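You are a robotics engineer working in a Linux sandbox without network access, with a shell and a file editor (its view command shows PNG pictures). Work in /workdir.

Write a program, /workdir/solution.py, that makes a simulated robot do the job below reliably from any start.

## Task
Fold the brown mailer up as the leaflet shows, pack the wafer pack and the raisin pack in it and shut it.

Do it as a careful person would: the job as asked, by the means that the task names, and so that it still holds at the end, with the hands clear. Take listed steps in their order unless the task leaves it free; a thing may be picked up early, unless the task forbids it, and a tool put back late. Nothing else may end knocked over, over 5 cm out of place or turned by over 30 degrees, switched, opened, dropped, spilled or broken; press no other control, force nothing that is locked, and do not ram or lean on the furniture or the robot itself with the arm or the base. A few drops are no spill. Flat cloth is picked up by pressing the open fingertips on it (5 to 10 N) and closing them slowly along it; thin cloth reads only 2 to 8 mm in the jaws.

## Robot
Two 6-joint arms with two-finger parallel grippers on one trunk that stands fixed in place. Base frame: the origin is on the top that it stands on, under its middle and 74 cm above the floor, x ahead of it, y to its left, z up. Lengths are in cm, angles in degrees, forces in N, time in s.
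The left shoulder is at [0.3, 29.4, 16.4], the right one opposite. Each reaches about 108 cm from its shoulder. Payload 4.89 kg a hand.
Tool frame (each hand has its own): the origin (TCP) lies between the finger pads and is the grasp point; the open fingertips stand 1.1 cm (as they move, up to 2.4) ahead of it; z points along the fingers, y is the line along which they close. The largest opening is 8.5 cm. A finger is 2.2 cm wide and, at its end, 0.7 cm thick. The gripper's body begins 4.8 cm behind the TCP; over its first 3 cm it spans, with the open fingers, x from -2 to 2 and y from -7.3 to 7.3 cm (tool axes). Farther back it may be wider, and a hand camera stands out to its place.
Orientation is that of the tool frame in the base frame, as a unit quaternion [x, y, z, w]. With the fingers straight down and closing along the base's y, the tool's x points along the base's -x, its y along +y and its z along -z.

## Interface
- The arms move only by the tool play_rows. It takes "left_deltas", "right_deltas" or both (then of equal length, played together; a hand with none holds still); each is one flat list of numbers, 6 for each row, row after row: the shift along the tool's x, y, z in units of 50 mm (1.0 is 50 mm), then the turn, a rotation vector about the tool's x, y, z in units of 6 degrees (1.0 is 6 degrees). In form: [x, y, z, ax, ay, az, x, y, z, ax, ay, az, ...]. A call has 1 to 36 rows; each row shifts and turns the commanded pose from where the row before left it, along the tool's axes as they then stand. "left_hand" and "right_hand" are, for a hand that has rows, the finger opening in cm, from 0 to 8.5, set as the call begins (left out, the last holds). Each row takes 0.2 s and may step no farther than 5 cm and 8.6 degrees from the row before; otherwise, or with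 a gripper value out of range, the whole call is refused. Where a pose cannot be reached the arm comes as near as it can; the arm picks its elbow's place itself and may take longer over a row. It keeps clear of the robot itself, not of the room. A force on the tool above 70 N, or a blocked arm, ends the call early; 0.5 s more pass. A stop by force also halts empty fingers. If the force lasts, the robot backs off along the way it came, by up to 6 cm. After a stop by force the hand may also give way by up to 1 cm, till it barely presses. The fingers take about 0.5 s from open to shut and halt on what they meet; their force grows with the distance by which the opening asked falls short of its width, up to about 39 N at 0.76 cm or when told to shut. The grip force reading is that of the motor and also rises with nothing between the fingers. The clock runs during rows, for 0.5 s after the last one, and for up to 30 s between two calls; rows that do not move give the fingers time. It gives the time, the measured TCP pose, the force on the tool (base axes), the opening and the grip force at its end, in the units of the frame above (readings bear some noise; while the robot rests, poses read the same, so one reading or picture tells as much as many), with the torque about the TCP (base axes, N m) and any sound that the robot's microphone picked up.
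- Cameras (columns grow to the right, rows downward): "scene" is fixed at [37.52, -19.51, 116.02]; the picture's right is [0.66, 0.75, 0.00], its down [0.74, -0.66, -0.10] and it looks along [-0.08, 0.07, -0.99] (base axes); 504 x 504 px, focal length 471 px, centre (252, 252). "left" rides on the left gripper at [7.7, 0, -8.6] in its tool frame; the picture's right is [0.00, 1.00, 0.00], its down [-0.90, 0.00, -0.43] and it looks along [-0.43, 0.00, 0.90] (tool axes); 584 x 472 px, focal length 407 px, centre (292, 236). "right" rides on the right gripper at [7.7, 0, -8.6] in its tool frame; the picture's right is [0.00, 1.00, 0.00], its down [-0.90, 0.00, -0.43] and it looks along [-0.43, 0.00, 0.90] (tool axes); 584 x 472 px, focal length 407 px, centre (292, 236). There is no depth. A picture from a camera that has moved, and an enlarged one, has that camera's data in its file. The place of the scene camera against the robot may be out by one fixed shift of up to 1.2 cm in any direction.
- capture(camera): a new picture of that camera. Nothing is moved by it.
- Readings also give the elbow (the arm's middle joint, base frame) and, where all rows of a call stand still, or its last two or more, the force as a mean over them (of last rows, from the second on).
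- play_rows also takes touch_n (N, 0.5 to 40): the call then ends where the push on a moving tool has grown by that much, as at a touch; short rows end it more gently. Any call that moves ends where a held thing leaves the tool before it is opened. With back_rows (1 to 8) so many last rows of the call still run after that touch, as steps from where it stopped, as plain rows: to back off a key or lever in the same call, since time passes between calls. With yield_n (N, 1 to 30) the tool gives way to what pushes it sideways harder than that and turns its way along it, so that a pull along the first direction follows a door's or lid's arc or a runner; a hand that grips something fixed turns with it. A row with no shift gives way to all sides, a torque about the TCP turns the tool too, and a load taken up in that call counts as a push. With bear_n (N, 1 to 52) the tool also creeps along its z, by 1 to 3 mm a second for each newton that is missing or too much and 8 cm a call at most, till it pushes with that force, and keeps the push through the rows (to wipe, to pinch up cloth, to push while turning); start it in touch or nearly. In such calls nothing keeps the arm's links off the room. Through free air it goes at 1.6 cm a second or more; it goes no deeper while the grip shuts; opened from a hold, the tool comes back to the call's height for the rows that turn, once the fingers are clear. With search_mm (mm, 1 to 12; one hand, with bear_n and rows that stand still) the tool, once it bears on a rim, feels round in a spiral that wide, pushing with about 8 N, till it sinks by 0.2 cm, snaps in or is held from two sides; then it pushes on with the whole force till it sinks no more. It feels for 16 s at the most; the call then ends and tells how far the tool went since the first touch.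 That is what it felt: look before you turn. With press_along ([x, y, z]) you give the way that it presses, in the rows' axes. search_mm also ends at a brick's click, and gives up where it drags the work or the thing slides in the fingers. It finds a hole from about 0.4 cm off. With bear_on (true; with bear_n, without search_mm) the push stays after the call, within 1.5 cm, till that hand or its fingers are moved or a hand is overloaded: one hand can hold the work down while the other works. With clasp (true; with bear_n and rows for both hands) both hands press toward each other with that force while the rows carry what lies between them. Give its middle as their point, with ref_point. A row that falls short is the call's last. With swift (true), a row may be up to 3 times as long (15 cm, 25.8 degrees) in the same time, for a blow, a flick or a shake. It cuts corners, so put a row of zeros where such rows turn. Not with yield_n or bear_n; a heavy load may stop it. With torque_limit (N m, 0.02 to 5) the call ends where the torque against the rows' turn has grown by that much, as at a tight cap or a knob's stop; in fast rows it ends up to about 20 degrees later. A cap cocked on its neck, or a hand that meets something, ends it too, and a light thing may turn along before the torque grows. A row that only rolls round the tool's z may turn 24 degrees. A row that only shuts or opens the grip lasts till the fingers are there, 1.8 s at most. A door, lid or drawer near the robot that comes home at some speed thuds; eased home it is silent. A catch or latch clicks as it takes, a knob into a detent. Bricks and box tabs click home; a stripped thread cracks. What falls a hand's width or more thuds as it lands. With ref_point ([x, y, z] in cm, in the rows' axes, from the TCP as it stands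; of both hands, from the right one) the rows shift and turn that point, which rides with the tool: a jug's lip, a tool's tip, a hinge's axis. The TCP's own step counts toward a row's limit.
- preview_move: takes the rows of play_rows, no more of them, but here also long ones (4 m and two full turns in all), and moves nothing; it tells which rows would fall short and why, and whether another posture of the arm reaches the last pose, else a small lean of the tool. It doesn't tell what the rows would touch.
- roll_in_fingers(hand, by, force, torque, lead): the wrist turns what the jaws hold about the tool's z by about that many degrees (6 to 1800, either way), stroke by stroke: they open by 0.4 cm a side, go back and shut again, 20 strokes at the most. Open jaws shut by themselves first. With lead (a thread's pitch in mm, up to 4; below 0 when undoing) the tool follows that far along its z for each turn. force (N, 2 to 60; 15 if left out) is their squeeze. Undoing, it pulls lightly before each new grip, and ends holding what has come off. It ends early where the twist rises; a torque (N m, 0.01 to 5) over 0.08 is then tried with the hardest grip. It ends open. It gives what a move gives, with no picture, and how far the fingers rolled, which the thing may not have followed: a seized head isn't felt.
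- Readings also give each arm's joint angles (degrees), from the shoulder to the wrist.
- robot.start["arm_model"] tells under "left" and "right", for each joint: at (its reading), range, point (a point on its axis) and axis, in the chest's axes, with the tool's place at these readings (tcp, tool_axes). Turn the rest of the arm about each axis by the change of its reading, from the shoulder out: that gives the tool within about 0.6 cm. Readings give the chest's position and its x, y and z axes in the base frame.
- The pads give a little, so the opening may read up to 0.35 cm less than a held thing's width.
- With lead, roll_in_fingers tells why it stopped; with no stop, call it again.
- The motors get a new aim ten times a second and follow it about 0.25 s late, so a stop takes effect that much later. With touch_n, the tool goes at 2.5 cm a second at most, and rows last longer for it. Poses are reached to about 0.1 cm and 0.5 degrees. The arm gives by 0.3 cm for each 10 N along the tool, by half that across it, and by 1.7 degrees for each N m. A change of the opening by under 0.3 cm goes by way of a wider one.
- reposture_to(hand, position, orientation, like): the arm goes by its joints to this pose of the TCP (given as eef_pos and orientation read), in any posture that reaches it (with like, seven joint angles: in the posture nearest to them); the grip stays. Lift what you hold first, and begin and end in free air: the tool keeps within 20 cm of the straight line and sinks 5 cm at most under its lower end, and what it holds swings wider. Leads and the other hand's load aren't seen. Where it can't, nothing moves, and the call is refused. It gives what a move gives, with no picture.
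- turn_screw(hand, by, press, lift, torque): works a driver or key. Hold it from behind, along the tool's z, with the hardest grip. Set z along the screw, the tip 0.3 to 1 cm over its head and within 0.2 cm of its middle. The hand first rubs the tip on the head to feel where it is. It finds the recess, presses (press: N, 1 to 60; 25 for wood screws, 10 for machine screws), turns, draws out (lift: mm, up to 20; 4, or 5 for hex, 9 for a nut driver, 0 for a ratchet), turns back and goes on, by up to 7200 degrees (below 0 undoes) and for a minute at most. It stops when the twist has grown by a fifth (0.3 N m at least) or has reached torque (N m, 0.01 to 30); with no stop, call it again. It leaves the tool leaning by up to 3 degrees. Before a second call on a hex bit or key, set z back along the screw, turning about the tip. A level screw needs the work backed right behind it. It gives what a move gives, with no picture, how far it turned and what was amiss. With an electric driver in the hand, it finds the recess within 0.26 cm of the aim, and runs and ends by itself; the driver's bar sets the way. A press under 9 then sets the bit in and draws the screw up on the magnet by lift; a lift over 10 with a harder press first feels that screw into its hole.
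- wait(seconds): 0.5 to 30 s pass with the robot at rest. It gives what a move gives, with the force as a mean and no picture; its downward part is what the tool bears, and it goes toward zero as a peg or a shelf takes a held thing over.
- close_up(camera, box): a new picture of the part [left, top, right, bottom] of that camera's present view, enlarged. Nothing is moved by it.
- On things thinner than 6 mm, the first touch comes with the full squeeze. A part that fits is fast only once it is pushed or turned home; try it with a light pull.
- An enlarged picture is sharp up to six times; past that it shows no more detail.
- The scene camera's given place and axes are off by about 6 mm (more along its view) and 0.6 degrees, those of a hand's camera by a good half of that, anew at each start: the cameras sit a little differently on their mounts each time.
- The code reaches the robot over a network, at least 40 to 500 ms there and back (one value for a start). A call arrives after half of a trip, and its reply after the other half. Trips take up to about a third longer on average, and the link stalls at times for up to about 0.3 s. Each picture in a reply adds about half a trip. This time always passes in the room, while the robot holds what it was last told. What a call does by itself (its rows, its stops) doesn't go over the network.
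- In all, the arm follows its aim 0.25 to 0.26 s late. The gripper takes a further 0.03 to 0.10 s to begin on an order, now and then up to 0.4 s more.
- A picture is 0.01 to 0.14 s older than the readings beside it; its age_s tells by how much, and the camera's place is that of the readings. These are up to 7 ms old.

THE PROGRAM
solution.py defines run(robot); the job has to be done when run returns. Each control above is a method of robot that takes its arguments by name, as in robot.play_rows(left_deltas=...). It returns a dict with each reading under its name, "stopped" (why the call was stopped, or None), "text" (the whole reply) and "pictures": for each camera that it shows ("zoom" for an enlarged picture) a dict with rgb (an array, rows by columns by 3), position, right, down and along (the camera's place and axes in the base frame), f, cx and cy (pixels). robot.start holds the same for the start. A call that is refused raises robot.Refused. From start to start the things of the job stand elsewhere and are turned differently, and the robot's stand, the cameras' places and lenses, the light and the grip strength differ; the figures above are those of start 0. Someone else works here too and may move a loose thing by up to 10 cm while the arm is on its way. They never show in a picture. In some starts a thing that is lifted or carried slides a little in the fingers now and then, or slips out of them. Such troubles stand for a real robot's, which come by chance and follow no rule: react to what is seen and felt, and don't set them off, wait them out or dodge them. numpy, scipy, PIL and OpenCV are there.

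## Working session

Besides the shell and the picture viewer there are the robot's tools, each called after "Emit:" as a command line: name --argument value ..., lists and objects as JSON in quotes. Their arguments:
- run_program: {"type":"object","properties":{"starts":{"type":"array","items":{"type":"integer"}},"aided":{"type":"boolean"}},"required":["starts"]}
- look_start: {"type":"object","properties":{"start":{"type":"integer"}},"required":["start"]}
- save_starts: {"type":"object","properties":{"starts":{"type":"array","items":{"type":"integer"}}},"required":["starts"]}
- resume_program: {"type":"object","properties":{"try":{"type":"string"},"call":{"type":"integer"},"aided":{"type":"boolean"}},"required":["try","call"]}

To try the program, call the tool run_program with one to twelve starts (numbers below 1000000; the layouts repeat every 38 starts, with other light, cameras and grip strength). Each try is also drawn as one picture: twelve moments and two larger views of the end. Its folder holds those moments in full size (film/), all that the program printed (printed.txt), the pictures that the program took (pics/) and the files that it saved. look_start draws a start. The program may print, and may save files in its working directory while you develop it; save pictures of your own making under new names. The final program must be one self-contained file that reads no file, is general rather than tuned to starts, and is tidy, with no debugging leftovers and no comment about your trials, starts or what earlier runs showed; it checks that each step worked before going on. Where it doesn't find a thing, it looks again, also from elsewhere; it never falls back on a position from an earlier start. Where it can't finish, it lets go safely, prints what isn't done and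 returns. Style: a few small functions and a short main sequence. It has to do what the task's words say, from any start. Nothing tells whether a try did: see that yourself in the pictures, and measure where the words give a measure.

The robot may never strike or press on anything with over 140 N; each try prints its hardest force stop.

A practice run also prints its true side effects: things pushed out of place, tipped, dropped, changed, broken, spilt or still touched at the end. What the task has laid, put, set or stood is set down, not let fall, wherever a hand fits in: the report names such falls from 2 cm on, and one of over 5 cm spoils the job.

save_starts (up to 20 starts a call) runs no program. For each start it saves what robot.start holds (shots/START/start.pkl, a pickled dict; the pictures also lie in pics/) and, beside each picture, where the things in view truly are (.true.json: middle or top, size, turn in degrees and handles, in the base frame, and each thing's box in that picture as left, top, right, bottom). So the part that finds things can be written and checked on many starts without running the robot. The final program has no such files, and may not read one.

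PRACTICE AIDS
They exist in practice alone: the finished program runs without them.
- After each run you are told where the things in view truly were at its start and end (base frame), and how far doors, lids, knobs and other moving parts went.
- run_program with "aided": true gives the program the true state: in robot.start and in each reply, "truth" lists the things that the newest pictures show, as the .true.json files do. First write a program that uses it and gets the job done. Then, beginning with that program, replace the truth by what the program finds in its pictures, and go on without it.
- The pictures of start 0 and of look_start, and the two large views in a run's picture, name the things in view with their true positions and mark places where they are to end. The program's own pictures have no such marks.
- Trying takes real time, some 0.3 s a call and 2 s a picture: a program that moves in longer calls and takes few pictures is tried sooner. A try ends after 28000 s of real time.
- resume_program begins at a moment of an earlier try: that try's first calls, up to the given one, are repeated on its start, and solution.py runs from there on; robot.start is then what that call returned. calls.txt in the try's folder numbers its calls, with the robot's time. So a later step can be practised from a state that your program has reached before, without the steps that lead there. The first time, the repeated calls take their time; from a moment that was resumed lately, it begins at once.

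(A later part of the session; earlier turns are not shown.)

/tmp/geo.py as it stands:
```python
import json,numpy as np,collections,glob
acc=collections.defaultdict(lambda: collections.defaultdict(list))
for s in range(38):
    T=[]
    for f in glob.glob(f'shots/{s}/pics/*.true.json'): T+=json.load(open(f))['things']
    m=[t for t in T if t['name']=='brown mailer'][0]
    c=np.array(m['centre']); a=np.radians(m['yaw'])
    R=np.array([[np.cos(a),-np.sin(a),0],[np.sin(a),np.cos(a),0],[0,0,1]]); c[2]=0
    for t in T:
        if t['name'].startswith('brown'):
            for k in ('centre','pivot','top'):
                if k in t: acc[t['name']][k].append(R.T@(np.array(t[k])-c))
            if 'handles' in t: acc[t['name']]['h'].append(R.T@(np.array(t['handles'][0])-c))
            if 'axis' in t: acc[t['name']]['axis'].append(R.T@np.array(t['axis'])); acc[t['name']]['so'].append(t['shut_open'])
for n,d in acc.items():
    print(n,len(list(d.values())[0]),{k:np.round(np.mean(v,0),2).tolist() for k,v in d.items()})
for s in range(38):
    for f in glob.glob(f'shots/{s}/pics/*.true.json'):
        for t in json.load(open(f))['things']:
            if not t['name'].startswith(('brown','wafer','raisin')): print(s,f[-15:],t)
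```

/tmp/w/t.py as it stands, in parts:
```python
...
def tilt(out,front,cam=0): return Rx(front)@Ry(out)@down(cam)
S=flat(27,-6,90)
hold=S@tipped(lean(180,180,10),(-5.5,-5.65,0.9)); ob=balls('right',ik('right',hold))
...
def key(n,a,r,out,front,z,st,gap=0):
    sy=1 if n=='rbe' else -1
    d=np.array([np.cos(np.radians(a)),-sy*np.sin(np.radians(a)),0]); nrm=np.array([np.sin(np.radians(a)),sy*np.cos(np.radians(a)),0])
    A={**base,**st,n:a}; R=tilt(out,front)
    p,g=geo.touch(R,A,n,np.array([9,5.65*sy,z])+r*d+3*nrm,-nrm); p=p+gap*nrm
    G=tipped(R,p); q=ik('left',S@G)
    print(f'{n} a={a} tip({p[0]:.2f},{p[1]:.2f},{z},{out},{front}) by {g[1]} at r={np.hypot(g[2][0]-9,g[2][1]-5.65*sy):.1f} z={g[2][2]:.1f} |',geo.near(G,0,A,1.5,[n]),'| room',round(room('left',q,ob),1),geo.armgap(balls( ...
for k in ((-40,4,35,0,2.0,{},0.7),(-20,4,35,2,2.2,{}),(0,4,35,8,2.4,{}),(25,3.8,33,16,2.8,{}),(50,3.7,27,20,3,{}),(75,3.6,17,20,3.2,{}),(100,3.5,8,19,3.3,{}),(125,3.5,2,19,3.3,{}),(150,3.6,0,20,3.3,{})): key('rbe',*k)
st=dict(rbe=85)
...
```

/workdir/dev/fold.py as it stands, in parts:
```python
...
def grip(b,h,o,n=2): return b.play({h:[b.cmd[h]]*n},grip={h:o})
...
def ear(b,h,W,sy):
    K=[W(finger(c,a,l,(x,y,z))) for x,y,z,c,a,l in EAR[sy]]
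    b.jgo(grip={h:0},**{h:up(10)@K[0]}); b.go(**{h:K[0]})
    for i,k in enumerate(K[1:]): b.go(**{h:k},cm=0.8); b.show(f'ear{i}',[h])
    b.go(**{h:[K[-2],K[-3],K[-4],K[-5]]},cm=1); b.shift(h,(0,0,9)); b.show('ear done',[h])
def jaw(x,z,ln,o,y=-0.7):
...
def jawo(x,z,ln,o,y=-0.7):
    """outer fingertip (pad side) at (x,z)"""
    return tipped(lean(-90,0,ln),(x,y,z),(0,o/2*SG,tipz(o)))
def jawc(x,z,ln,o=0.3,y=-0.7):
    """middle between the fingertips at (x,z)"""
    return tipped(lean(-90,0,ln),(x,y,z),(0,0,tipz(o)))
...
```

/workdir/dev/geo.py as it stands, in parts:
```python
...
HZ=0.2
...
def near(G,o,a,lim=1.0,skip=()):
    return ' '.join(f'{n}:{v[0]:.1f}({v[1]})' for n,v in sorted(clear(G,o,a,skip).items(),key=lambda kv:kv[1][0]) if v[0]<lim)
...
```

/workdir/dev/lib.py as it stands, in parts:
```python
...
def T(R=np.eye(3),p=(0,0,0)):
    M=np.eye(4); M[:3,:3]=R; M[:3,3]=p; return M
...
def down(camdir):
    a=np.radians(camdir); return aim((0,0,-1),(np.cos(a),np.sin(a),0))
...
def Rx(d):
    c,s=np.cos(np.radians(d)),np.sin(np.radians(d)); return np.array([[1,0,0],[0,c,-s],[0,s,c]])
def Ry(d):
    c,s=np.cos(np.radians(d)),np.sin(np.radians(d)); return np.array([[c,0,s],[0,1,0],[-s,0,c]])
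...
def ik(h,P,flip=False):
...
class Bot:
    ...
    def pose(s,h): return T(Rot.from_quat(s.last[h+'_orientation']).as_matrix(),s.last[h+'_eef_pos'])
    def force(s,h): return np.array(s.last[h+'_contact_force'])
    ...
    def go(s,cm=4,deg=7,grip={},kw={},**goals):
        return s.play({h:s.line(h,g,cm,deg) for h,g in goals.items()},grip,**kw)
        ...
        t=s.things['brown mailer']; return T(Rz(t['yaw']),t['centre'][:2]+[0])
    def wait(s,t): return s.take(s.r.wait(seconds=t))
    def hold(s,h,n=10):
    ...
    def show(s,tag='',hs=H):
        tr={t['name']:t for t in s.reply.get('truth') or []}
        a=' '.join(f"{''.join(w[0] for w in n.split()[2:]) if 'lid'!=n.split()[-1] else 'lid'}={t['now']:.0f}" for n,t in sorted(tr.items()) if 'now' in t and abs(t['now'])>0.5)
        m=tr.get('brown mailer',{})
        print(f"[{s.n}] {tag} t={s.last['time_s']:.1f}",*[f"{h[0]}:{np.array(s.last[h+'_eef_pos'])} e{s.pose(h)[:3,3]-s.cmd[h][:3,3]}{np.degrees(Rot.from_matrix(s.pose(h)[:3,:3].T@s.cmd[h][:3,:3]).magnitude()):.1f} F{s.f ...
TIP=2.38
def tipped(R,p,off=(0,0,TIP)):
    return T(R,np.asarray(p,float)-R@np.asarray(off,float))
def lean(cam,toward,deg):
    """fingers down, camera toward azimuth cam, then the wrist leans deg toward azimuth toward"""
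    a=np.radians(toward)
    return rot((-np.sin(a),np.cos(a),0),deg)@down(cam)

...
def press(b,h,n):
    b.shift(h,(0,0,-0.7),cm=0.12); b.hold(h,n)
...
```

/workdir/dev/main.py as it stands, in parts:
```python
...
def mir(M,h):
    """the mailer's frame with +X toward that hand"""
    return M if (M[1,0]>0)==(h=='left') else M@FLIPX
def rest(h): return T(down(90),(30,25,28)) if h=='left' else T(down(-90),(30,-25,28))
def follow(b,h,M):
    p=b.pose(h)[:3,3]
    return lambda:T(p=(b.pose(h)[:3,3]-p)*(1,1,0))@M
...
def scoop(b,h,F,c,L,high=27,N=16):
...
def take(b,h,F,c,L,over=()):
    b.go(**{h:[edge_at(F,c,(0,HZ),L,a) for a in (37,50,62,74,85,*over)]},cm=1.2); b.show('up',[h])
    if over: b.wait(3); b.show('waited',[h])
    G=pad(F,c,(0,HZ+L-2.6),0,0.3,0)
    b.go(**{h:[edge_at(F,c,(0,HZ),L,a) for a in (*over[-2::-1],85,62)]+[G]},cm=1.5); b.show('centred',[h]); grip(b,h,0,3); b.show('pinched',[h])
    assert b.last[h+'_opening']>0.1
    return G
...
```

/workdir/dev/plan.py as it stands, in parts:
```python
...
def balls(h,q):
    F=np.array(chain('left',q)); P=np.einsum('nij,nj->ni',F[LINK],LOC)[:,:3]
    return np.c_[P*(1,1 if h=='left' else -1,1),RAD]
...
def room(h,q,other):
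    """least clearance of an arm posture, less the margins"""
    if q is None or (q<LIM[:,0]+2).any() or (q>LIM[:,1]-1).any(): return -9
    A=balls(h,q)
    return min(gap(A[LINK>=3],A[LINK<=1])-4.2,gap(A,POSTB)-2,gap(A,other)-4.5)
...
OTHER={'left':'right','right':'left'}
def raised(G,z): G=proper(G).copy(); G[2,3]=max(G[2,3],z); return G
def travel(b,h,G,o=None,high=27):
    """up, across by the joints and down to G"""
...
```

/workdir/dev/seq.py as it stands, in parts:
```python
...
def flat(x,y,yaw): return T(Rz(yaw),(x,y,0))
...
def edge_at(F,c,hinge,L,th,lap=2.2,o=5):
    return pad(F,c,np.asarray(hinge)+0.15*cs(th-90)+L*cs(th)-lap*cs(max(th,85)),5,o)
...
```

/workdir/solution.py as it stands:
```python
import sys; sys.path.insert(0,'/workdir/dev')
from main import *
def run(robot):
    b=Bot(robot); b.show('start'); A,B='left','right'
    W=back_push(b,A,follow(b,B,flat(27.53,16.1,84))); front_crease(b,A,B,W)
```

```bash
cd /workdir; python - <<'EOF'
s=open('/tmp/w/t.py').read()
s=s[:s.index('for k in ((-40')].replace('flat(27,-6,90)','flat(26,-9,90)')
s+='''
for a in (-36,-20,0):
  for out,front in ((36,0),(40,0),(44,0),(40,10),(40,-10)):
    for r in (3.6,4.2):
      key('rbe',a,r,out,front,1.5,{})
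'''
open('/tmp/w/t2.py','w').write(s)
EOF
python /tmp/w/t2.py
```

```text
rbe a=-36 tip(8.94,11.86,1.5,36,0) by knuckle+ at r=5.2 z=4.5 | rlw:-0.5(body) table:0.9(pad+) | room 0.3 (10.0, 'rlw')
rbe a=-36 tip(9.68,11.86,1.5,36,0) by knuckle+ at r=5.2 z=4.5 | rlw:-0.2(body) table:0.9(pad+) | room -0.6 (10.6, 'rlw')
rbe a=-36 tip(8.94,11.86,1.5,40,0) by knuckle+ at r=5.2 z=4.5 | rlw:-0.1(body) table:0.8(pad+) | room -1.2 (10.5, 'rlw')
rbe a=-36 tip(9.68,11.86,1.5,40,0) by knuckle+ at r=5.2 z=4.5 | rlw:0.2(body) table:0.8(pad+) | room -2.1 (11.1, 'rlw')
rbe a=-36 tip(8.94,11.86,1.5,44,0) by knuckle+ at r=5.2 z=4.5 | rlw:0.3(body) table:0.7(pad+) | room -2.5 (11.1, 'rlw')
rbe a=-36 tip(9.68,11.86,1.5,44,0) by knuckle+ at r=5.2 z=4.5 | table:0.7(pad+) rlw:1.0(body) | room -9 (11.8, 'rlw')
rbe a=-36 tip(7.34,14.06,1.5,40,10) by link+ at r=5.2 z=4.5 | rlw:-0.4(body) table:0.7(pad+) bw:1.4(palm) | room 0.5 (8.8, 'rlw')
rbe a=-36 tip(8.08,14.06,1.5,40,10) by link+ at r=5.2 z=4.5 | rlw:-0.1(body) table:0.7(pad+) | room -0.3 (9.4, 'rlw')
rbe a=-36 tip(9.23,11.45,1.5,40,-10) by knuckle+ at r=5.2 z=3.9 | rlw:-0.2(palm) table:0.7(pad-) | room -1.6 (11.5, 'rlw')
rbe a=-36 tip(10.97,10.09,1.5,40,-10) by back+ at r=5.1 z=2.5 | table:0.7(pad-) rlw:1.3(link+) | room -9 (12.5, 'rlw')
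rbe a=-20 tip(11.03,10.61,1.5,36,0) by knuckle+ at r=5.2 z=4.5 | rlw:-0.3(block) table:0.9(pad+) | room -1.6 (11.5, 'rlw')
rbe a=-20 tip(12.22,9.07,1.5,36,0) by back+ at r=5.2 z=4.5 | rlw:-0.2(block) table:0.9(pad+) | room -2.3 (12.5, 'rlw')
rbe a=-20 tip(11.03,10.61,1.5,40,0) by knuckle+ at r=5.2 z=4.5 | rlw:-0.0(block) table:0.8(pad+) | room -9 (12.1, 'rlw')
rbe a=-20 tip(12.22,9.07,1.5,40,0) by back+ at r=5.2 z=4.5 | rlw:0.5(block) table:0.8(pad+) | room -9 (13.2, 'rlw')
rbe a=-20 tip(11.03,10.61,1.5,44,0) by knuckle+ at r=5.2 z=4.5 | rlw:0.4(block) table:0.7(pad+) | room -9 (12.9, 'rlw')
rbe a=-20 tip(12.23,9.07,1.5,44,0) by back+ at r=5.2 z=4.5 | table:0.7(pad+) rlw:1.3(block) | room -9 (14.0, 'rlw')
rbe a=-20 tip(10.81,11.19,1.5,40,10) by knuckle+ at r=5.2 z=4.5 | rlw:-0.7(block) table:0.7(pad+) | room -2.1 (11.8, 'rlw')
rbe a=-20 tip(12.02,9.63,1.5,40,10) by back+ at r=5.2 z=4.5 | rlw:0.3(block) table:0.7(pad+) | room -2.4 (13.2, 'rlw')
rbe a=-20 tip(11.67,8.84,1.5,40,-10) by back+ at r=5.1 z=2.5 | rlw:0.4(block) table:0.7(pad-) | room -9 (12.9, 'rlw')
rbe a=-20 tip(12.27,8.94,1.5,40,-10) by back+ at r=5.1 z=1.8 | table:0.7(pad-) rlw:0.8(block) | room -9 (13.4, 'rlw')
rbe a=0 tip(12.60,7.34,1.5,36,0) by back+ at r=4.7 z=4.8 | rlw:0.1(block) table:0.9(pad+) row:0.9(pad+) | room -1.8 (12.9, 'rlw')
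rbe a=0 tip(13.20,7.33,1.5,36,0) by back+ at r=5.1 z=4.6 | rlw:0.7(block) table:0.9(pad+) row:0.9(pad+) | room -2.4 (13.4, 'rlw')
rbe a=0 tip(12.60,7.33,1.5,40,0) by back+ at r=4.9 z=4.7 | table:0.8(pad+) row:0.9(pad+) rlw:0.9(block) | room -9 (13.7, 'rlw')
rbe a=0 tip(13.20,7.32,1.5,40,0) by back+ at r=5.1 z=4.3 | table:0.8(pad+) row:0.9(pad+) | room -9 (14.2, 'rlw')
rbe a=0 tip(12.60,7.33,1.5,44,0) by back+ at r=5.1 z=4.6 | table:0.7(pad+) row:0.9(pad+) | room -9 (14.5, 'rlw')
rbe a=0 tip(13.20,7.31,1.5,44,0) by back+ at r=5.1 z=4.0 | table:0.7(pad+) row:0.8(pad+) rwt:1.5(back+) | room -9 (15.0, 'rlw')
rbe a=0 tip(12.60,7.90,1.5,40,10) by back+ at r=5.0 z=4.6 | table:0.7(pad+) rlw:1.0(block) row:1.1(back+) | room -1.8 (14.1, 'rlw')
rbe a=0 tip(13.20,7.77,1.5,40,10) by back+ at r=5.1 z=4.1 | table:0.7(pad+) row:1.0(back+) | room -2.2 (14.7, 'rlw')
rbe a=0 tip(12.60,7.21,1.5,40,-10) by back+ at r=4.8 z=1.7 | table:0.7(pad-) row:0.8(pad+) rlw:0.9(block) | room -9 (13.5, 'rlw')
rbe a=0 tip(13.20,7.18,1.5,40,-10) by back+ at r=5.1 z=1.8 | table:0.7(pad-) row:0.8(pad+) | room -9 (14.0, 'rlw')
```

```bash
cd /workdir; for r in 040 041 042 043 044 045 046 047 048; do echo "== $r"; tail -n +3 runs/${r}_start1/solution.py | cut -c1-330; done 2>/dev/null | head -130
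```

```text
== 040
def run(robot):
    b=Bot(robot); M=T(Rz(90),(26.25,-6.75,0)); W=side(M,1); h='left'; o=3; b.show('start')
    F=lambda x,z:W(jawo(x,z,10,o,0))
    b.jgo(grip={h:o},left=F(23.4,10)); b.go(left=F(23.4,1.0)); sync(b,h); settle(b,h,F(23.4,0.2),0.15); b.show('down',[h])
    r=b.go(left=F(21.4,0.2),cm=0.15,kw=dict(touch_n=4))
    e=(np.linalg.inv(M)@(b.pose(h)[:3,3]-F(0,0)[:3,3]+M[:3,3]).tolist().__add__([1]))[0]; print('edge',e,r['stopped']); b.show('touch',[h])
    H=np.array([e-6.17,HZ])
    arc=lambda a,r=5.5:F(*(H+r*cs(a)-0.05*cs(a+90)))
    b.go(left=arc(0),cm=0.2); b.show('pressed',[h])
    for aa in ((2,5,8,11,14,17),(20,26,32,38),(44,50,56)):
        b.play({h:[arc(a) for a in aa]}); b.show('arc',[h])
    G=lambda al,th,oo=0.3:W(jawc(*(H-(6.98,0)+6.98*cs(al)+3.4*cs(th)),90-th,oo,0))
    b.go(left=arc(68,4.5),cm=0.8); b.show('slide',[h])
    b.go(left=G(0,80),cm=0.8); b.show('centred',[h]); grip(b,h,0,3); b.show('pinched',[h])
    for al in (10,25,45,65,85):
        b.go(left=G(al,80+al*25/85),cm=0.7); b.show(f'al {al}',[h])
    grip(b,h,5,3); b.show('open',[h]); b.shift(h,(0,2,7)); b.show('off')
    robot.capture(camera='left')
== 041
def run(robot):
    b=Bot(robot); M=T(Rz(90),(26.25,-6.75,0)); W=side(M,1); h='left'; o=5; b.show('start')
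    F=lambda x,z:W(jawo(x,z,5,o,0))
    b.jgo(grip={h:o},left=F(23.4,10)); b.go(left=F(23.4,1.0)); sync(b,h); settle(b,h,F(23.4,0.06),0.15); b.show('down',[h])
    r=b.go(left=F(21.4,0.06),cm=0.15,kw=dict(touch_n=4))
    e=(M[:3,:3].T@(b.pose(h)[:3,3]-F(0,0)[:3,3]))[0]; print('edge',e,r['stopped']); b.show('touch',[h])
    H=np.array([e-6.17,HZ])
    arc=lambda a,r=5.6:F(*(H+r*cs(a)+0.16*cs(a-90)))
    b.go(left=arc(0),cm=0.2); b.show('pressed',[h])
    for aa in ((2,5,8,11,14,17),(20,26,32,38),(44,50,56)):
        b.play({h:[arc(a) for a in aa]}); b.show('arc',[h])
    G=lambda al,th,oo=0.3:W(jawc(*(H-(6.98,0)+6.98*cs(al)+3.4*cs(th)),90-th,oo,0))
    b.go(left=arc(68,4.5),cm=0.8); b.show('slide',[h])
    b.go(left=G(0,80),cm=0.8); b.show('centred',[h]); grip(b,h,0,3); b.show('pinched',[h])
    for al in (10,25,45,65,85):
        b.go(left=G(al,80+al*25/85),cm=0.7); b.show(f'al {al}',[h])
    grip(b,h,5,3); b.show('open',[h]); b.shift(h,(0,2,7)); b.show('off')
    robot.capture(camera='left')
== 042
def run(robot):
    b=Bot(robot); M=T(Rz(90),(26.25,-6.75,0)); W=side(M,1); h='left'; o=5; b.show('start')
    F=lambda x,z,ln=5:W(jawo(x,z,ln,o,0))
    b.jgo(grip={h:o},left=F(23.4,10)); b.go(left=F(23.4,1.0)); sync(b,h); settle(b,h,F(23.4,0.06),0.15); b.show('down',[h])
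    r=b.go(left=F(21.4,0.06),cm=0.15,kw=dict(touch_n=4))
    e=(M[:3,:3].T@(b.pose(h)[:3,3]-F(0,0)[:3,3]))[0]; print('edge',e); b.show('touch',[h])
    H=np.array([e-6.17,HZ]); O=H-(6.98,0)
    arc=lambda a,r=5.65:F(*(H+r*cs(a)+0.16*cs(a-90)))
    b.go(left=arc(0),cm=0.2); b.show('pressed',[h])
    b.play({h:[arc(a) for a in (2,5,8,11,14,17,20,26,32,38,44,50,56,62,68)]}); b.show('arc',[h])
    def K(al,th,lap=2.2):
        top=O+6.98*cs(al)+0.15*cs(th-90)
        return F(*(top+6.17*cs(th)-lap*cs(max(th,85))))
    b.go(left=[arc(66,7),arc(45,7.5),arc(20,7.3),K(0,25)],cm=1.5); b.show('again',[h])
    for al,th in ((0,37),(0,50),(4,65),(15,85),(32,102),(50,120),(70,140),(90,160)):
        b.go(left=K(al,th),cm=0.7); b.show(f'{al} {th}',[h])
    b.go(left=[F(9,13),F(14,14.5),F(21,14)],cm=2); b.show('off')
    robot.capture(camera='left')
== 043
def run(robot):
    b=Bot(robot); M=T(Rz(90),(26.25,-6.75,0)); W=side(M,1); h='left'; o=4.3; b.show('start')
    b.go(left=[W(jaw(19.5,13,10,o,0)),W(jaw(19.3,8.3,10,o,0))],grip={h:o})
    for k in ((15.2,8.6,10),(10.1,9.8,15),(6.7,8.45,22),(5.9,7.2,25),(5.6,5.45,15),(6.45,4.05,5)):
        b.go(left=W(jaw(*k,o,0)),cm=0.8); b.show(str(k),[h])
    b.go(left=W(jaw(9-o/2,3.0,0,o,0)),cm=0.5); b.show('centred',[h])
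    for oo in (3,2,1.3,0):
        grip(b,h,oo,2); b.show(f'o {oo}',[h])
    robot.capture(camera='left')
    grip(b,h,2,2); b.show('open',[h])
== 044
def run(robot):
    b=Bot(robot); M=T(Rz(90),(26.25,-6.75,0)); W=side(M,1); h='left'; o=4.3; b.show('start')
    lift(b,'right',10)
    G=lambda z:M@tipped(down(180),(-6.5,-5.65,z))
    b.jgo(right=G(10),grip={'right':6}); b.go(right=G(3)); grip(b,'right',3,2); grip(b,'right',0,3); b.show('pinched front')
    b.go(left=[W(jaw(19.5,13,10,o,0)),W(jaw(19.3,8.3,10,o,0))],grip={h:o})
    for k in ((15.2,8.6,10),(10.6,9.8,15),(7.7,8.6,22),(6.9,7.3,25),(6.6,5.8,15),(7.0,4.7,5)):
        b.go(left=W(jaw(*k,o,0)),cm=0.8); b.show(str(k),[h])
    for oo,z in ((3.2,4.2),(2.2,3.9),(1.4,3.7),(0,3.6)):
        b.go(left=W(jawc(9.05,z,0,oo,0)),cm=0.3,grip={h:oo}); b.show(f'o {oo}',[h])
    robot.capture(camera='left')
    grip(b,h,2,2); b.show('open',[h])
== 045
def run(robot):
    b=Bot(robot); M=T(Rz(90),(26.35,-6.7,0)); W=side(M,1); h='left'; b.show('start')
    for oo,z in ((2,2.8),(2,1.8),(2,1.0),(0,1.0),(0,0.7)):
        b.go(left=W(jawc(9.05,z,0,max(oo,1),0)),cm=0.3,grip={h:oo}); b.show(f'o {oo} {z}',[h])
    robot.capture(camera='left')
    grip(b,h,2,2); b.show('open',[h])
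== 046
def run(robot):
    b=Bot(robot); M=T(Rz(90),(26.35,-6.75,0)); W=side(M,1); h='left'; b.show('start')
    for oo,z in ((2,2.8),(0,2.8),(0.8,2.8),(0.8,2.4),(0.8,2.0),(0.8,1.6),(0.8,1.2),(0.8,0.8)):
        b.go(left=W(jawc(9.0,z,0,max(oo,1),0)),cm=0.2,grip={h:oo}); b.show(f"o {oo} {z} {b.last['left_finger_force']}",[h])
        if b.force(h)[2]>55: break
    robot.capture(camera='left')
    grip(b,h,2,2); b.show('open',[h])
== 047
def run(robot):
    b=Bot(robot); M=T(Rz(90),(26.35,-6.75,0)); W=side(M,1); h='left'; b.show('start')
    b.go(left=W(jawc(9.0,2.8,0,1,0)),cm=0.3); grip(b,h,0.45,3); b.show(f"{b.last['left_finger_force']}",[h])
    for z in (2.2,1.6,1.0,0.4):
        b.go(left=W(jawc(9.0,z,0,1,0)),cm=0.2); b.show(f"{z} {b.last['left_finger_force']}",[h])
        if b.force(h)[2]>50: break
    sync(b,h); grip(b,h,2,2); b.show('open',[h])
    G=lambda y,z,l:W(tipped(lean(-90,-90,l),(9.0,y,z)))
    b.go(left=G(2.5,3.2,30),cm=0.5,deg=4); grip(b,h,1.1,3); b.show('leaned',[h])
    for z in (2.6,2.2,1.8,1.4,1.0,0.6):
        b.go(left=G(2.5,z,30),cm=0.2); b.show(f"{z} {b.last['left_finger_force']}",[h])
        if b.force(h)[2]>45: break
    robot.capture(camera='left')
    grip(b,h,2.5,2); b.show('open',[h])
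== 048
def run(robot):
    b=Bot(robot); M=T(Rz(90),(26.35,-6.75,0)); W=side(M,1); h='left'; b.show('start')
    G=lambda y,z,l:W(tipped(lean(-90,-90,l),(9.0,y,z)))
    b.go(left=G(3.0,3.2,36),cm=0.8,deg=5); grip(b,h,0,3); grip(b,h,1.1,3); b.show('leaned',[h])
    for z in (2.4,2.0,1.6,1.3,1.0,0.7,0.4):
        b.go(left=G(3.0,z,36),cm=0.2); b.show(f"{z} {b.last['left_finger_force']} {tipin(b,h,M,(0,0,TIP))}",[h])
        if b.force(h)[2]>35: break
    robot.capture(camera='left')
    grip(b,h,0,2); b.show('pinch',[h])
    grip(b,h,2.5,2); b.show('open',[h])
    b.go(left=G(3.0,3.5,36),cm=0.5); b.show('up',[h])
```

```bash
cd /workdir; for r in 042 044 049; do echo "== $r"; cut -c1-200 runs/${r}_start1/printed.txt | sed 's/ e\[[^]]*\][0-9.]*//g; s/| M \[[^]]*\] [0-9.]* 0//' ; done
```

```text
== 042
[0] start t=103.2 l:[27.9   4.19 12.56] F[-0.8 -0.6  0.4] o0.0 r:[ 26.22 -14.28   2.63] F[-4.6 -4.8 39.8] o0.0  fw=71 lfe=-7 rfe=82
[4] down t=108.4 l:[26.13 14.37  2.37] F[0.3 0.  1. ] o5.04  fw=71 lfe=-7 rfe=82
edge 22.378556574003436
[5] touch t=110.9 l:[26.22 13.32  2.35] F[0.  0.8 0.3] o5.04  fw=71 lfe=-7 rfe=82
[6] pressed t=112.1 l:[26.15 13.18  2.29] F[ 1.7 13.8  0.2] o5.18  fw=71 lfe=-7 rfe=82
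[7] arc t=115.7 l:[26.21  9.61  7.9 ] F[-3.9  6.9  9.7] o5.18  fw=71 lfe=-7 rfe=82 riw=60 rwt=6
[8] again t=117.9 l:[26.24 12.61  2.86] F[ 0.3 -0.4 -0.7] o5.06  fw=71 lfe=-7 rfe=82 riw=26
[9] 0 37 t=118.9 l:[26.24 12.04  3.94] F[-0.7  0.6  0. ] o5.06  fw=71 lfe=-7 rfe=82 riw=33 row=1 rwt=3
[10] 0 50 t=119.9 l:[26.21 11.06  4.97] F[0.  0.6 0.5] o5.06  fw=71 lfe=-7 rfe=82 riw=43 rwt=6
[11] 4 65 t=121.1 l:[26.21  9.75  6.34] F[0.6 0.8 0.2] o5.06  fw=71 lfe=-7 rfe=82 riw=51 row=4 rwt=9
[12] 15 85 t=122.7 l:[26.15  7.41  8.18] F[ 1.6  1.8 -0.4] o5.06  fw=71 lfe=-7 rfe=82 riw=58 row=15 rwt=12
[13] 32 102 t=124.1 l:[26.17  5.44  9.98] F[-0.9  1.9  0.2] o5.06  fw=71 lfe=-7 rfe=82 riw=59 row=31 rwt=12
[14] 50 120 t=125.7 l:[26.23  2.86 11.35] F[-0.2  0.8  0.6] o5.06  fw=71 lfe=-7 rfe=82 riw=58 row=49 rwt=11
[15] 70 140 t=127.3 l:[26.2  -0.37 11.7 ] F[-0.5  0.6  1.2] o5.06  fw=71 lfe=-7 rfe=82 riw=59 row=69 rwt=11
[16] 90 160 t=128.8 l:[26.25 -3.5  10.97] F[-0.7  0.4  1.8] o5.06  fw=71 lfe=-7 rfe=89 riw=59 row=89 rwt=11
[17] off t=131.5 l:[26.21 12.01 16.46] F[-0.2  0.1  0.1] o5.06 r:[ 26.29 -14.27   2.62] F[-2.5 -4.4 37.7] o0.0  fw=71 lfe=-7 rfe=8
== 044
[0] start t=131.5 l:[26.25 12.   16.46] F[-0.8 -0.5  0.3] o5.04 r:[ 26.28 -14.27   2.63] F[-3.4 -4.4 38.5] o0.0  fw=71 lfe=-7 rfe=82 riw=32 row=41 r
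[5] pinched front t=139.2 l:[26.24 11.95 16.49] F[-0.3  0.1 -0.5] o5.04 r:[ 32.06 -13.31   5.28] F[0.7 0.5 0.2] o0.25  fw=90 lfe=-
[7] (15.2, 8.6, 10) t=142.2 l:[26.24 10.91 10.32] F[ 0.5  0.8 -0.4] o4.32  fw=90 lfe=-7 rfe=86 riw=33 row=51 rwt=2
[8] (10.6, 9.8, 15) t=144.0 l:[26.19  6.39 11.47] F[0.6 0.5 1. ] o4.32  fw=90 lfe=-7 rfe=88 riw=36 row=75 rwt=3
[9] (7.7, 8.6, 22) t=145.4 l:[26.23  3.88  9.88] F[-0.1  0.1  0.8] o4.32  fw=90 lfe=-7 rfe=89 riw=52 row=86 rwt=8
[10] (6.9, 7.3, 25) t=146.6 l:[26.2   3.15  8.57] F[ 1.3 -0.4  3.1] o4.36  fw=90 lfe=-7 rfe=89 riw=72 row=88 rwt=12
[11] (6.6, 5.8, 15) t=147.6 l:[26.24  2.54  7.55] F[-1.7  0.4  2.5] o4.36  fw=90 lfe=-7 rfe=90 riw=103 row=90 rwt=12
[12] (7.0, 4.7, 5) t=148.6 l:[26.19  2.56  6.86] F[ 0.7 -1.1  2.4] o4.36  fw=90 lfe=-7 rfe=89 riw=125 row=87 rwt=10
[13] o 3.2 t=149.6 l:[26.18  2.3   6.59] F[ 1.  -5.3  1.2] o3.24  fw=90 lfe=-7 rfe=90 riw=139 row=90 rwt=8
[14] o 2.2 t=150.9 l:[26.21  2.2   6.42] F[ 1.  -6.7  3.7] o2.33  fw=90 lfe=-7 rfe=90 riw=140 row=90 rwt=15
[15] o 1.4 t=152.2 l:[26.23  2.08  6.28] F[ 2.6 -8.2  2.5] o1.71  fw=90 lfe=-7 rfe=90 riw=136 row=90 rwt=24
[16] o 0 t=153.5 l:[26.2   2.2   6.17] F[ 1.9 -3.6  5.1] o1.17  fw=90 lfe=-7 rfe=90 riw=131 row=91 rwt=40
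[17] open t=155.7 l:[26.2   2.18  6.13] F[ 0.1 -2.2  0.5] o2.05  fw=90 lfe=-7 rfe=90 riw=125 row=90 rwt=40
== 049
[0] start t=169.8 l:[24.97  2.2   3.35] F[-7.   1.4 34.4] o1.12 r:[ 32.01 -13.2    5.29] F[1.3 0.6 0.6] o0.25  fw=90 lfe=-7 rfe=90 riw=108 row=90 rw
[3] looking t=173.5 l:[25.01  2.19  3.34] F[-4.7  1.  31.6] o1.12 r:[ 27.75 -11.71   9.37] F[ 0.   0.  -0.4] o8.52  fw=90 lfe=-7 r
[4] pinch t=174.9 l:[25.04  2.15  3.32] F[-13.6   5.7  46.9] o0.96  fw=87 lfe=-7 rbe=1 rfe=90 riw=108 rlw=1 row=90 rwt=72
   ! heard: click, click
[7] loose t=180.2 l:[25.07  2.1   3.05] F[-7.7  2.2 44.7] o1.09  fw=88 lfe=-7 rbe=1 rfe=90 riw=86 rlw=1 row=90 rwt=94
```

```bash
cd /workdir; cat >> dev/main.py <<'EOF'

def tilt(out,front,cam=0): return Rx(front)@Ry(out)@down(cam)
BACK_EAR=[(12.0,11.5,1.6,42,-5),(12.5,9.2,1.6,42,-3),(12.9,7.4,1.8,40,2),(13.2,5.7,2.3,35,12),(12.75,3.95,3,27,20),(11.3,2.55,3.2,17,20),(9.7,1.95,3.3,8,19),(8.2,1.9,3.3,2,19),(6.6,2.65,3.3,0,20)]
FRONT_EAR=[(10.6,-10.6,3.3,5,3),(12.0,-9,3.3,5,3),(12.8,-7.1,3.3,5,3),(13,-5.4,3.3,5,3),(12.2,-3.5,3.3,5,3),(10.3,-2.25,3.3,5,3),(8.8,-1.85,3.3,5,3),(6.8,-2.3,3.3,3,0)]
def keys(K): return [tipped(tilt(o,f),(x,y,z)) for x,y,z,o,f in K]
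def ears(b,h,W):
    for n,(K,high) in enumerate(((keys(BACK_EAR),27),(keys(FRONT_EAR),10))):
        travel(b,h,W()@K[0]@T(p=(0,0,-8)),0,high); b.go(**{h:W()@K[0]}); b.show('ear start',[h])
        for k in K[1:]: b.go(cm=1,**{h:W()@k}); b.show('ear',[h])
        b.go(cm=1.5,**{h:[W()@k for k in (K[-2],K[-3],K[-4],K[-4]@T(p=(0,0,-6)))]}); b.show('ear done',[h])
HOLD=tipped(lean(180,180,22),(-5.5,-5.65,3.6))
def hold_front(b,h,M,S):
    W=mir(M,OTHER[h]); travel(b,h,W@HOLD,5,27); b.show('over',[h])
    travel(b,OTHER[h],rest(OTHER[h]))
    grip(b,h,0,3); b.show('front pinched',[h]); W=mir(S,OTHER[h])
    b.go(cm=1.5,deg=4,**{h:W@HOLD}); press(b,h,35); b.show('at S',[h])
    return follow(b,h,W)
ROLL=[(0,37),(0,50),(4,65),(15,85),(32,102),(50,120),(70,140),(90,160)]
def roll_pose(W,al,th):
    return edge_at(W@flat(9.33,-0.7,0),-1,np.array((0,HZ))+6.98*cs(al),6.17,th)
CURL=[(19.5,13,10),(19.3,8.3,10),(15.2,8.6,10),(10.6,9.8,15),(7.7,8.6,22),(6.9,7.3,25),(6.6,5.8,15),(7.0,4.7,5)]
def seat_pose(z): return tipped(lean(-90,-90,36),(9.0,3.0,z))
def raise_side(b,h,W):
    W0=W(); F=scoop(b,h,W0@flat(16.31,-0.7,0),-1,6.17,14); e=(np.linalg.inv(W0)@F)[0,3]-16.31
    V=lambda:W()@T(p=(e,0,0))
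    b.go(cm=0.9,**{h:[roll_pose(V(),*k) for k in ROLL]}); b.show('rolled',[h]); b.wait(1)
    b.go(cm=2,**{h:[V()@jawo(x,z,5,5) for x,z in ((9,13),(14,14.5),(21,14))]}); b.show('off',[h])
    return V
def curl_side(b,h,W):
    b.go(grip={h:4.3},**{h:[W()@jaw(*k,4.3) for k in CURL[:2]]})
    for k in CURL[2:]: b.go(cm=0.8,**{h:W()@jaw(*k,4.3)}); b.show(str(k),[h])
    for o,z in ((3.2,4.2),(2.2,3.9),(1.4,3.7),(0,3.6)):
        b.go(cm=0.3,grip={h:o},**{h:W()@jawc(9.05,z,0,o)}); b.show(f'o {o}',[h])
def seat_side(b,h,W):
    grip(b,h,2); b.go(cm=0.8,deg=5,**{h:W()@seat_pose(3.2)}); grip(b,h,0,3); b.show('leaned',[h]); grip(b,h,1.05,3); z=2.4
    for k in range(12):
        r=b.go(cm=0.2,**{h:W()@seat_pose(z)}); b.show(f'seat {z:.1f}',[h])
        if 'click' in r['text']: break
        if b.force(h)[2]<30: z-=0.4
        else:
            r=grip(b,h,0,3); b.show('pinch',[h])
            if 'click' in r['text']: break
            r=grip(b,h,1.05,3); z-=0.15
            if 'click' in r['text']: break
    b.go(cm=0.5,grip={h:3},**{h:W()@seat_pose(3.5)}); b.go(**{h:W()@seat_pose(3.5)@T(p=(0,0,-7))}); b.show('seated')
EOF
cat > /tmp/w/t.py <<'EOF'
import sys; sys.path.insert(0,'/workdir/dev')
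from main import *
import geo
for S in (flat(24,-13,90),flat(21,-13,90),flat(24,-11,90)):
    hq=ik('right',S@HOLD); ob=balls('right',hq); print(S[:2,3],hq)
    R=lambda G:round(float(room('left',ik('left',G),ob)),1)
    print(' back ear',[R(S@k) for k in keys(BACK_EAR)],R(S@keys(BACK_EAR)[0]@T(p=(0,0,-8))),'front',[R(S@k) for k in keys(FRONT_EAR)])
    print(' roll',[R(roll_pose(S,*k)) for k in ROLL],'curl',[R(S@jaw(*k,4.3)) for k in CURL],R(S@seat_pose(1.5)))
print(geo.near(HOLD,0.3,dict(fw=90,bw=88,lid=-18,lfe=90,lbe=90,low=90,lwt=90,liw=90),2),'|',geo.near(HOLD,5,dict(fw=90,bw=88,lid=-18,lfe=90,lbe=90,low=90,lwt=90,liw=90),2),'|',geo.near(HOLD,5,dict(fw=90,bw=88,lid=-18,lfe=-33,lbe=90),2))
A=dict(fw=90,bw=88,lid=-18,rfe=85,rbe=85)
for k in keys(BACK_EAR)[:4]: print(geo.near(k,0,dict(A,rbe=-33,rfe=-33),1.5))
for k in ROLL[4:]: print(k,geo.near(roll_pose(np.eye(4),*k),5,A,2.5))
for k in CURL[3:]: print(k,geo.near(jaw(*k,4.3),4.3,A,2.5))
print(geo.near(seat_pose(1.3),1,dict(A,rfe=90,rbe=90,row=90,rwt=90,riw=90),2))
EOF
python /tmp/w/t.py
```

```text
[ 24. -13.] [  0.35 -17.88 154.79 137.05  68.   -89.63]
 back ear [-1.1, -1.3, -0.1, 3.7, 9.7, 10.8, 8.2, 5.6, 3.8] -9.0 front [9.0, 9.9, 10.4, 10.4, 9.7, 8.0, 6.6, 4.3]
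 roll [11.5, 12.4, 12.3, 10.1, 8.2, 5.9, 3.1, 0.4] curl [12.8, 10.4, 12.9, 10.4, 8.6, 7.9, 6.5, 5.3] 3.2
[ 21. -13.] [  0.4  -24.99 157.93 133.1   68.   -89.57]
 back ear [-2.5, -1.8, -1.2, 2.2, 7.0, 8.2, 8.2, 5.6, 3.8] -9.0 front [9.0, 9.9, 10.4, 10.4, 9.7, 8.0, 6.6, 4.3]
 roll [10.4, 11.4, 11.4, 10.1, 8.2, 5.9, 3.1, 0.4] curl [11.8, 9.3, 12.0, 10.4, 8.6, 7.9, 6.5, 5.3] 3.2
[ 24. -11.] [  5.05 -14.62 153.73 141.15  68.09 -84.55]
 back ear [-9.0, -9.0, -2.4, 2.1, 8.5, 10.8, 8.2, 5.6, 3.8] -9.0 front [9.0, 9.9, 10.4, 10.4, 9.7, 8.0, 6.6, 4.3]
 roll [10.1, 11.1, 12.3, 10.1, 8.2, 5.9, 3.1, 0.4] curl [11.8, 9.3, 11.8, 10.4, 8.6, 7.9, 6.5, 5.3] 3.2
lwt:-0.1(knuckle+) liw:-0.0(knuckle+) fw:-0.0(pad-) lfe:0.2(knuckle+) low:0.3(knuckle+) | lwt:0.2(knuckle+) liw:0.3(knuckle+) low:0.4(knuckle+) lfe:0.7(knuckle+) | 
table:0.8(pad-) rbe:1.1(knuckle+)
rbe:-0.4(back+) table:0.8(pad-) rlw:1.2(block)
rbe:-0.5(back-) table:1.1(pad+) row:1.1(pad+) rlw:1.2(block)
rbe:1.1(back-) row:1.2(pad+)
(32, 102) rfe:2.4(pad+)
(50, 120) 
(70, 140) 
(90, 160) 
(10.6, 9.8, 15) 
(7.7, 8.6, 22) 
(6.9, 7.3, 25) rfe:1.3(pad-) rbe:1.4(pad-)
(6.6, 5.8, 15) rfe:1.1(pad-) rbe:1.2(pad-)
(7.0, 4.7, 5) rfe:1.7(pad-) rbe:1.7(pad-)
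rwt:-0.7(palm) row:-0.7(palm) riw:-0.7(palm) rfe:-0.2(palm) base:0.3(pad+) rbe:0.3(pad-) table:0.6(pad+) fw:1.6(body) bw:1.7(pad+)
```

```bash
cd /workdir; python - <<'EOF'
s=open('dev/main.py').read()
s=s.replace("BACK_EAR=[(12.0,11.5,1.6,42,-5),(12.5,9.2,1.6,42,-3),(12.9,7.4,1.8,40,2),(13.2,5.7,2.3,35,12)","BACK_EAR=[(12.8,11.3,1.6,36,0),(13.0,9.2,1.6,36,0),(13.1,7.4,1.8,36,4),(13.2,5.7,2.3,34,13)")
s=s.replace("HOLD=tipped(lean(180,180,22),(-5.5,-5.65,3.6))","HOLD=tipped(lean(180,180,20),(-5.2,-5.65,3.8))")
s=s.replace("travel(b,h,W()@K[0]@T(p=(0,0,-8)),0,high); b.go(**{h:W()@K[0]})","travel(b,h,W()@T(p=(2,0,5))@K[0],0,high); b.go(**{h:W()@K[0]})")
s+='''def station(h): return flat(24,-15.5,86) if h=='left' else flat(24,15.5,94)
'''
open('dev/main.py','w').write(s)
s=open('/tmp/w/t.py').read()
s=s.replace("(flat(24,-13,90),flat(21,-13,90),flat(24,-11,90))","(flat(24,-15.5,86),flat(21,-16.5,86))").replace("R(S@keys(BACK_EAR)[0]@T(p=(0,0,-8)))","R(S@T(p=(2,0,5))@keys(BACK_EAR)[0]),R(raised(S@T(p=(2,0,5))@keys(BACK_EAR)[0],27))")
s+='''
for z in (5,8,12,16): print(geo.near(T(p=(2,0,z))@keys(BACK_EAR)[0],0,dict(A,rbe=-33,rfe=-33),2.5))
'''
open('/tmp/w/t.py','w').write(s)
EOF
python /tmp/w/t.py; tail -2 runs/062_start5/calls.txt
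```

```text
[ 24.  -15.5] [ -4.   -23.72 156.32 132.6   70.   -90.  ]
 back ear [1.1, 2.9, 4.1, 7.2, 10.8, 10.5, 7.5, 4.9, 3.2] 1.6 5.0 front [8.4, 9.2, 9.6, 9.7, 9.0, 7.3, 5.9, 3.7]
 roll [13.3, 12.7, 11.7, 9.4, 7.5, 5.2, 2.4, -0.2] curl [14.6, 12.6, 13.3, 9.7, 7.9, 7.5, 5.8, 4.7] 2.8
[ 21.  -16.5] [ -7.75 -34.79 159.44 123.29  70.04 -93.99]
 back ear [-2.1, -0.0, 2.2, 5.0, 7.7, 9.3, 7.5, 4.9, 3.2] -0.3 1.9 front [8.4, 9.2, 9.6, 9.7, 9.0, 7.3, 5.9, 3.7]
 roll [11.9, 11.5, 10.9, 9.4, 7.5, 5.2, 2.4, -0.2] curl [14.2, 12.1, 12.4, 9.7, 7.9, 7.5, 5.8, 4.7] 2.8
fw:-0.0(pad-) lwt:0.2(knuckle+) liw:0.3(knuckle+) lfe:0.7(knuckle+) low:0.8(knuckle+) | lwt:0.5(knuckle+) liw:0.5(knuckle+) low:0.9(knuckle+) lfe:1.1(knuckle+) | 
rlw:0.9(block) table:1.0(pad+) rbe:1.2(back+)
rbe:-0.3(back+) rlw:0.5(block) table:1.0(pad+)
rbe:-0.4(back-) rlw:0.6(block) table:1.1(pad+) row:1.2(pad+)
rbe:1.1(back-) row:1.2(pad+)
(32, 102) rfe:2.4(pad+)
(50, 120) 
(70, 140) 
(90, 160) 
(10.6, 9.8, 15) 
(7.7, 8.6, 22) 
(6.9, 7.3, 25) rfe:1.3(pad-) rbe:1.4(pad-)
(6.6, 5.8, 15) rfe:1.1(pad-) rbe:1.2(pad-)
(7.0, 4.7, 5) rfe:1.7(pad-) rbe:1.7(pad-)
rwt:-0.7(palm) row:-0.7(palm) riw:-0.7(palm) rfe:-0.2(palm) base:0.3(pad+) rbe:0.3(pad-) table:0.6(pad+) fw:1.6(body) bw:1.7(pad+)
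rlw:1.9(knuckle+)
rlw:1.7(knuckle+)
rlw:1.4(back+)

73 151.7 s play_rows
74 152.9 s play_rows
```

```bash
cd /workdir; cat > solution.py <<'EOF'
import sys; sys.path.insert(0,'/workdir/dev')
from main import *
def run(robot):
    b=Bot(robot); b.show('start'); A,B='left','right'
    W=hold_front(b,A,flat(27.5,16.1,84),station(B))
    ears(b,B,W); W=raise_side(b,B,W); curl_side(b,B,W); seat_side(b,B,W)
EOF
python - <<'EOF'
s=open('/workdir/dev/lib.py').read()
i=s.index("        print(f\"[{s.n}] {tag}"); j=s.index("TIP=2.38")
s=s[:i]+'''        f=lambda v,d=1:','.join(f'{x:.{d}f}' for x in v)
        now={''.join(w[0] for w in n.split()[2:]) if 'lid'!=n.split()[-1] else 'lid':round(t['now']) for n,t in sorted(tr.items()) if 'now' in t}
        old=s.__dict__.setdefault('angles',{}); a=' '.join(f'{k}={v}' for k,v in now.items() if abs(v-old.get(k,0))>1 or len(hs)>1 and abs(v)>1)
        old.update({k:v for k,v in now.items() if abs(v-old.get(k,0))>1})
        ms=f"M{f(m['centre'][:2])},{m['yaw']:.0f}"+(f" tilt{m['tilt']}" if m.get('tilt') else '') if m else ''
        if ms==getattr(s,'ms',None): ms=''
        elif ms: s.ms=ms
        print(f"[{s.n}] {tag}",*[f"{h[0]}:{f(s.last[h+'_eef_pos'])} e{f(s.pose(h)[:3,3]-s.cmd[h][:3,3])} F{f(s.force(h),0)} o{s.last[h+'_opening']}" for h in hs],'|',ms,a)
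'''+s[j:]
s=s.replace("def wait(s,t): return s.take(s.r.wait(seconds=t))","def wait(s,t): s.n+=1; return s.take(s.r.wait(seconds=t))")
open('/workdir/dev/lib.py','w').write(s)
EOF
```

```text
(no output)
```

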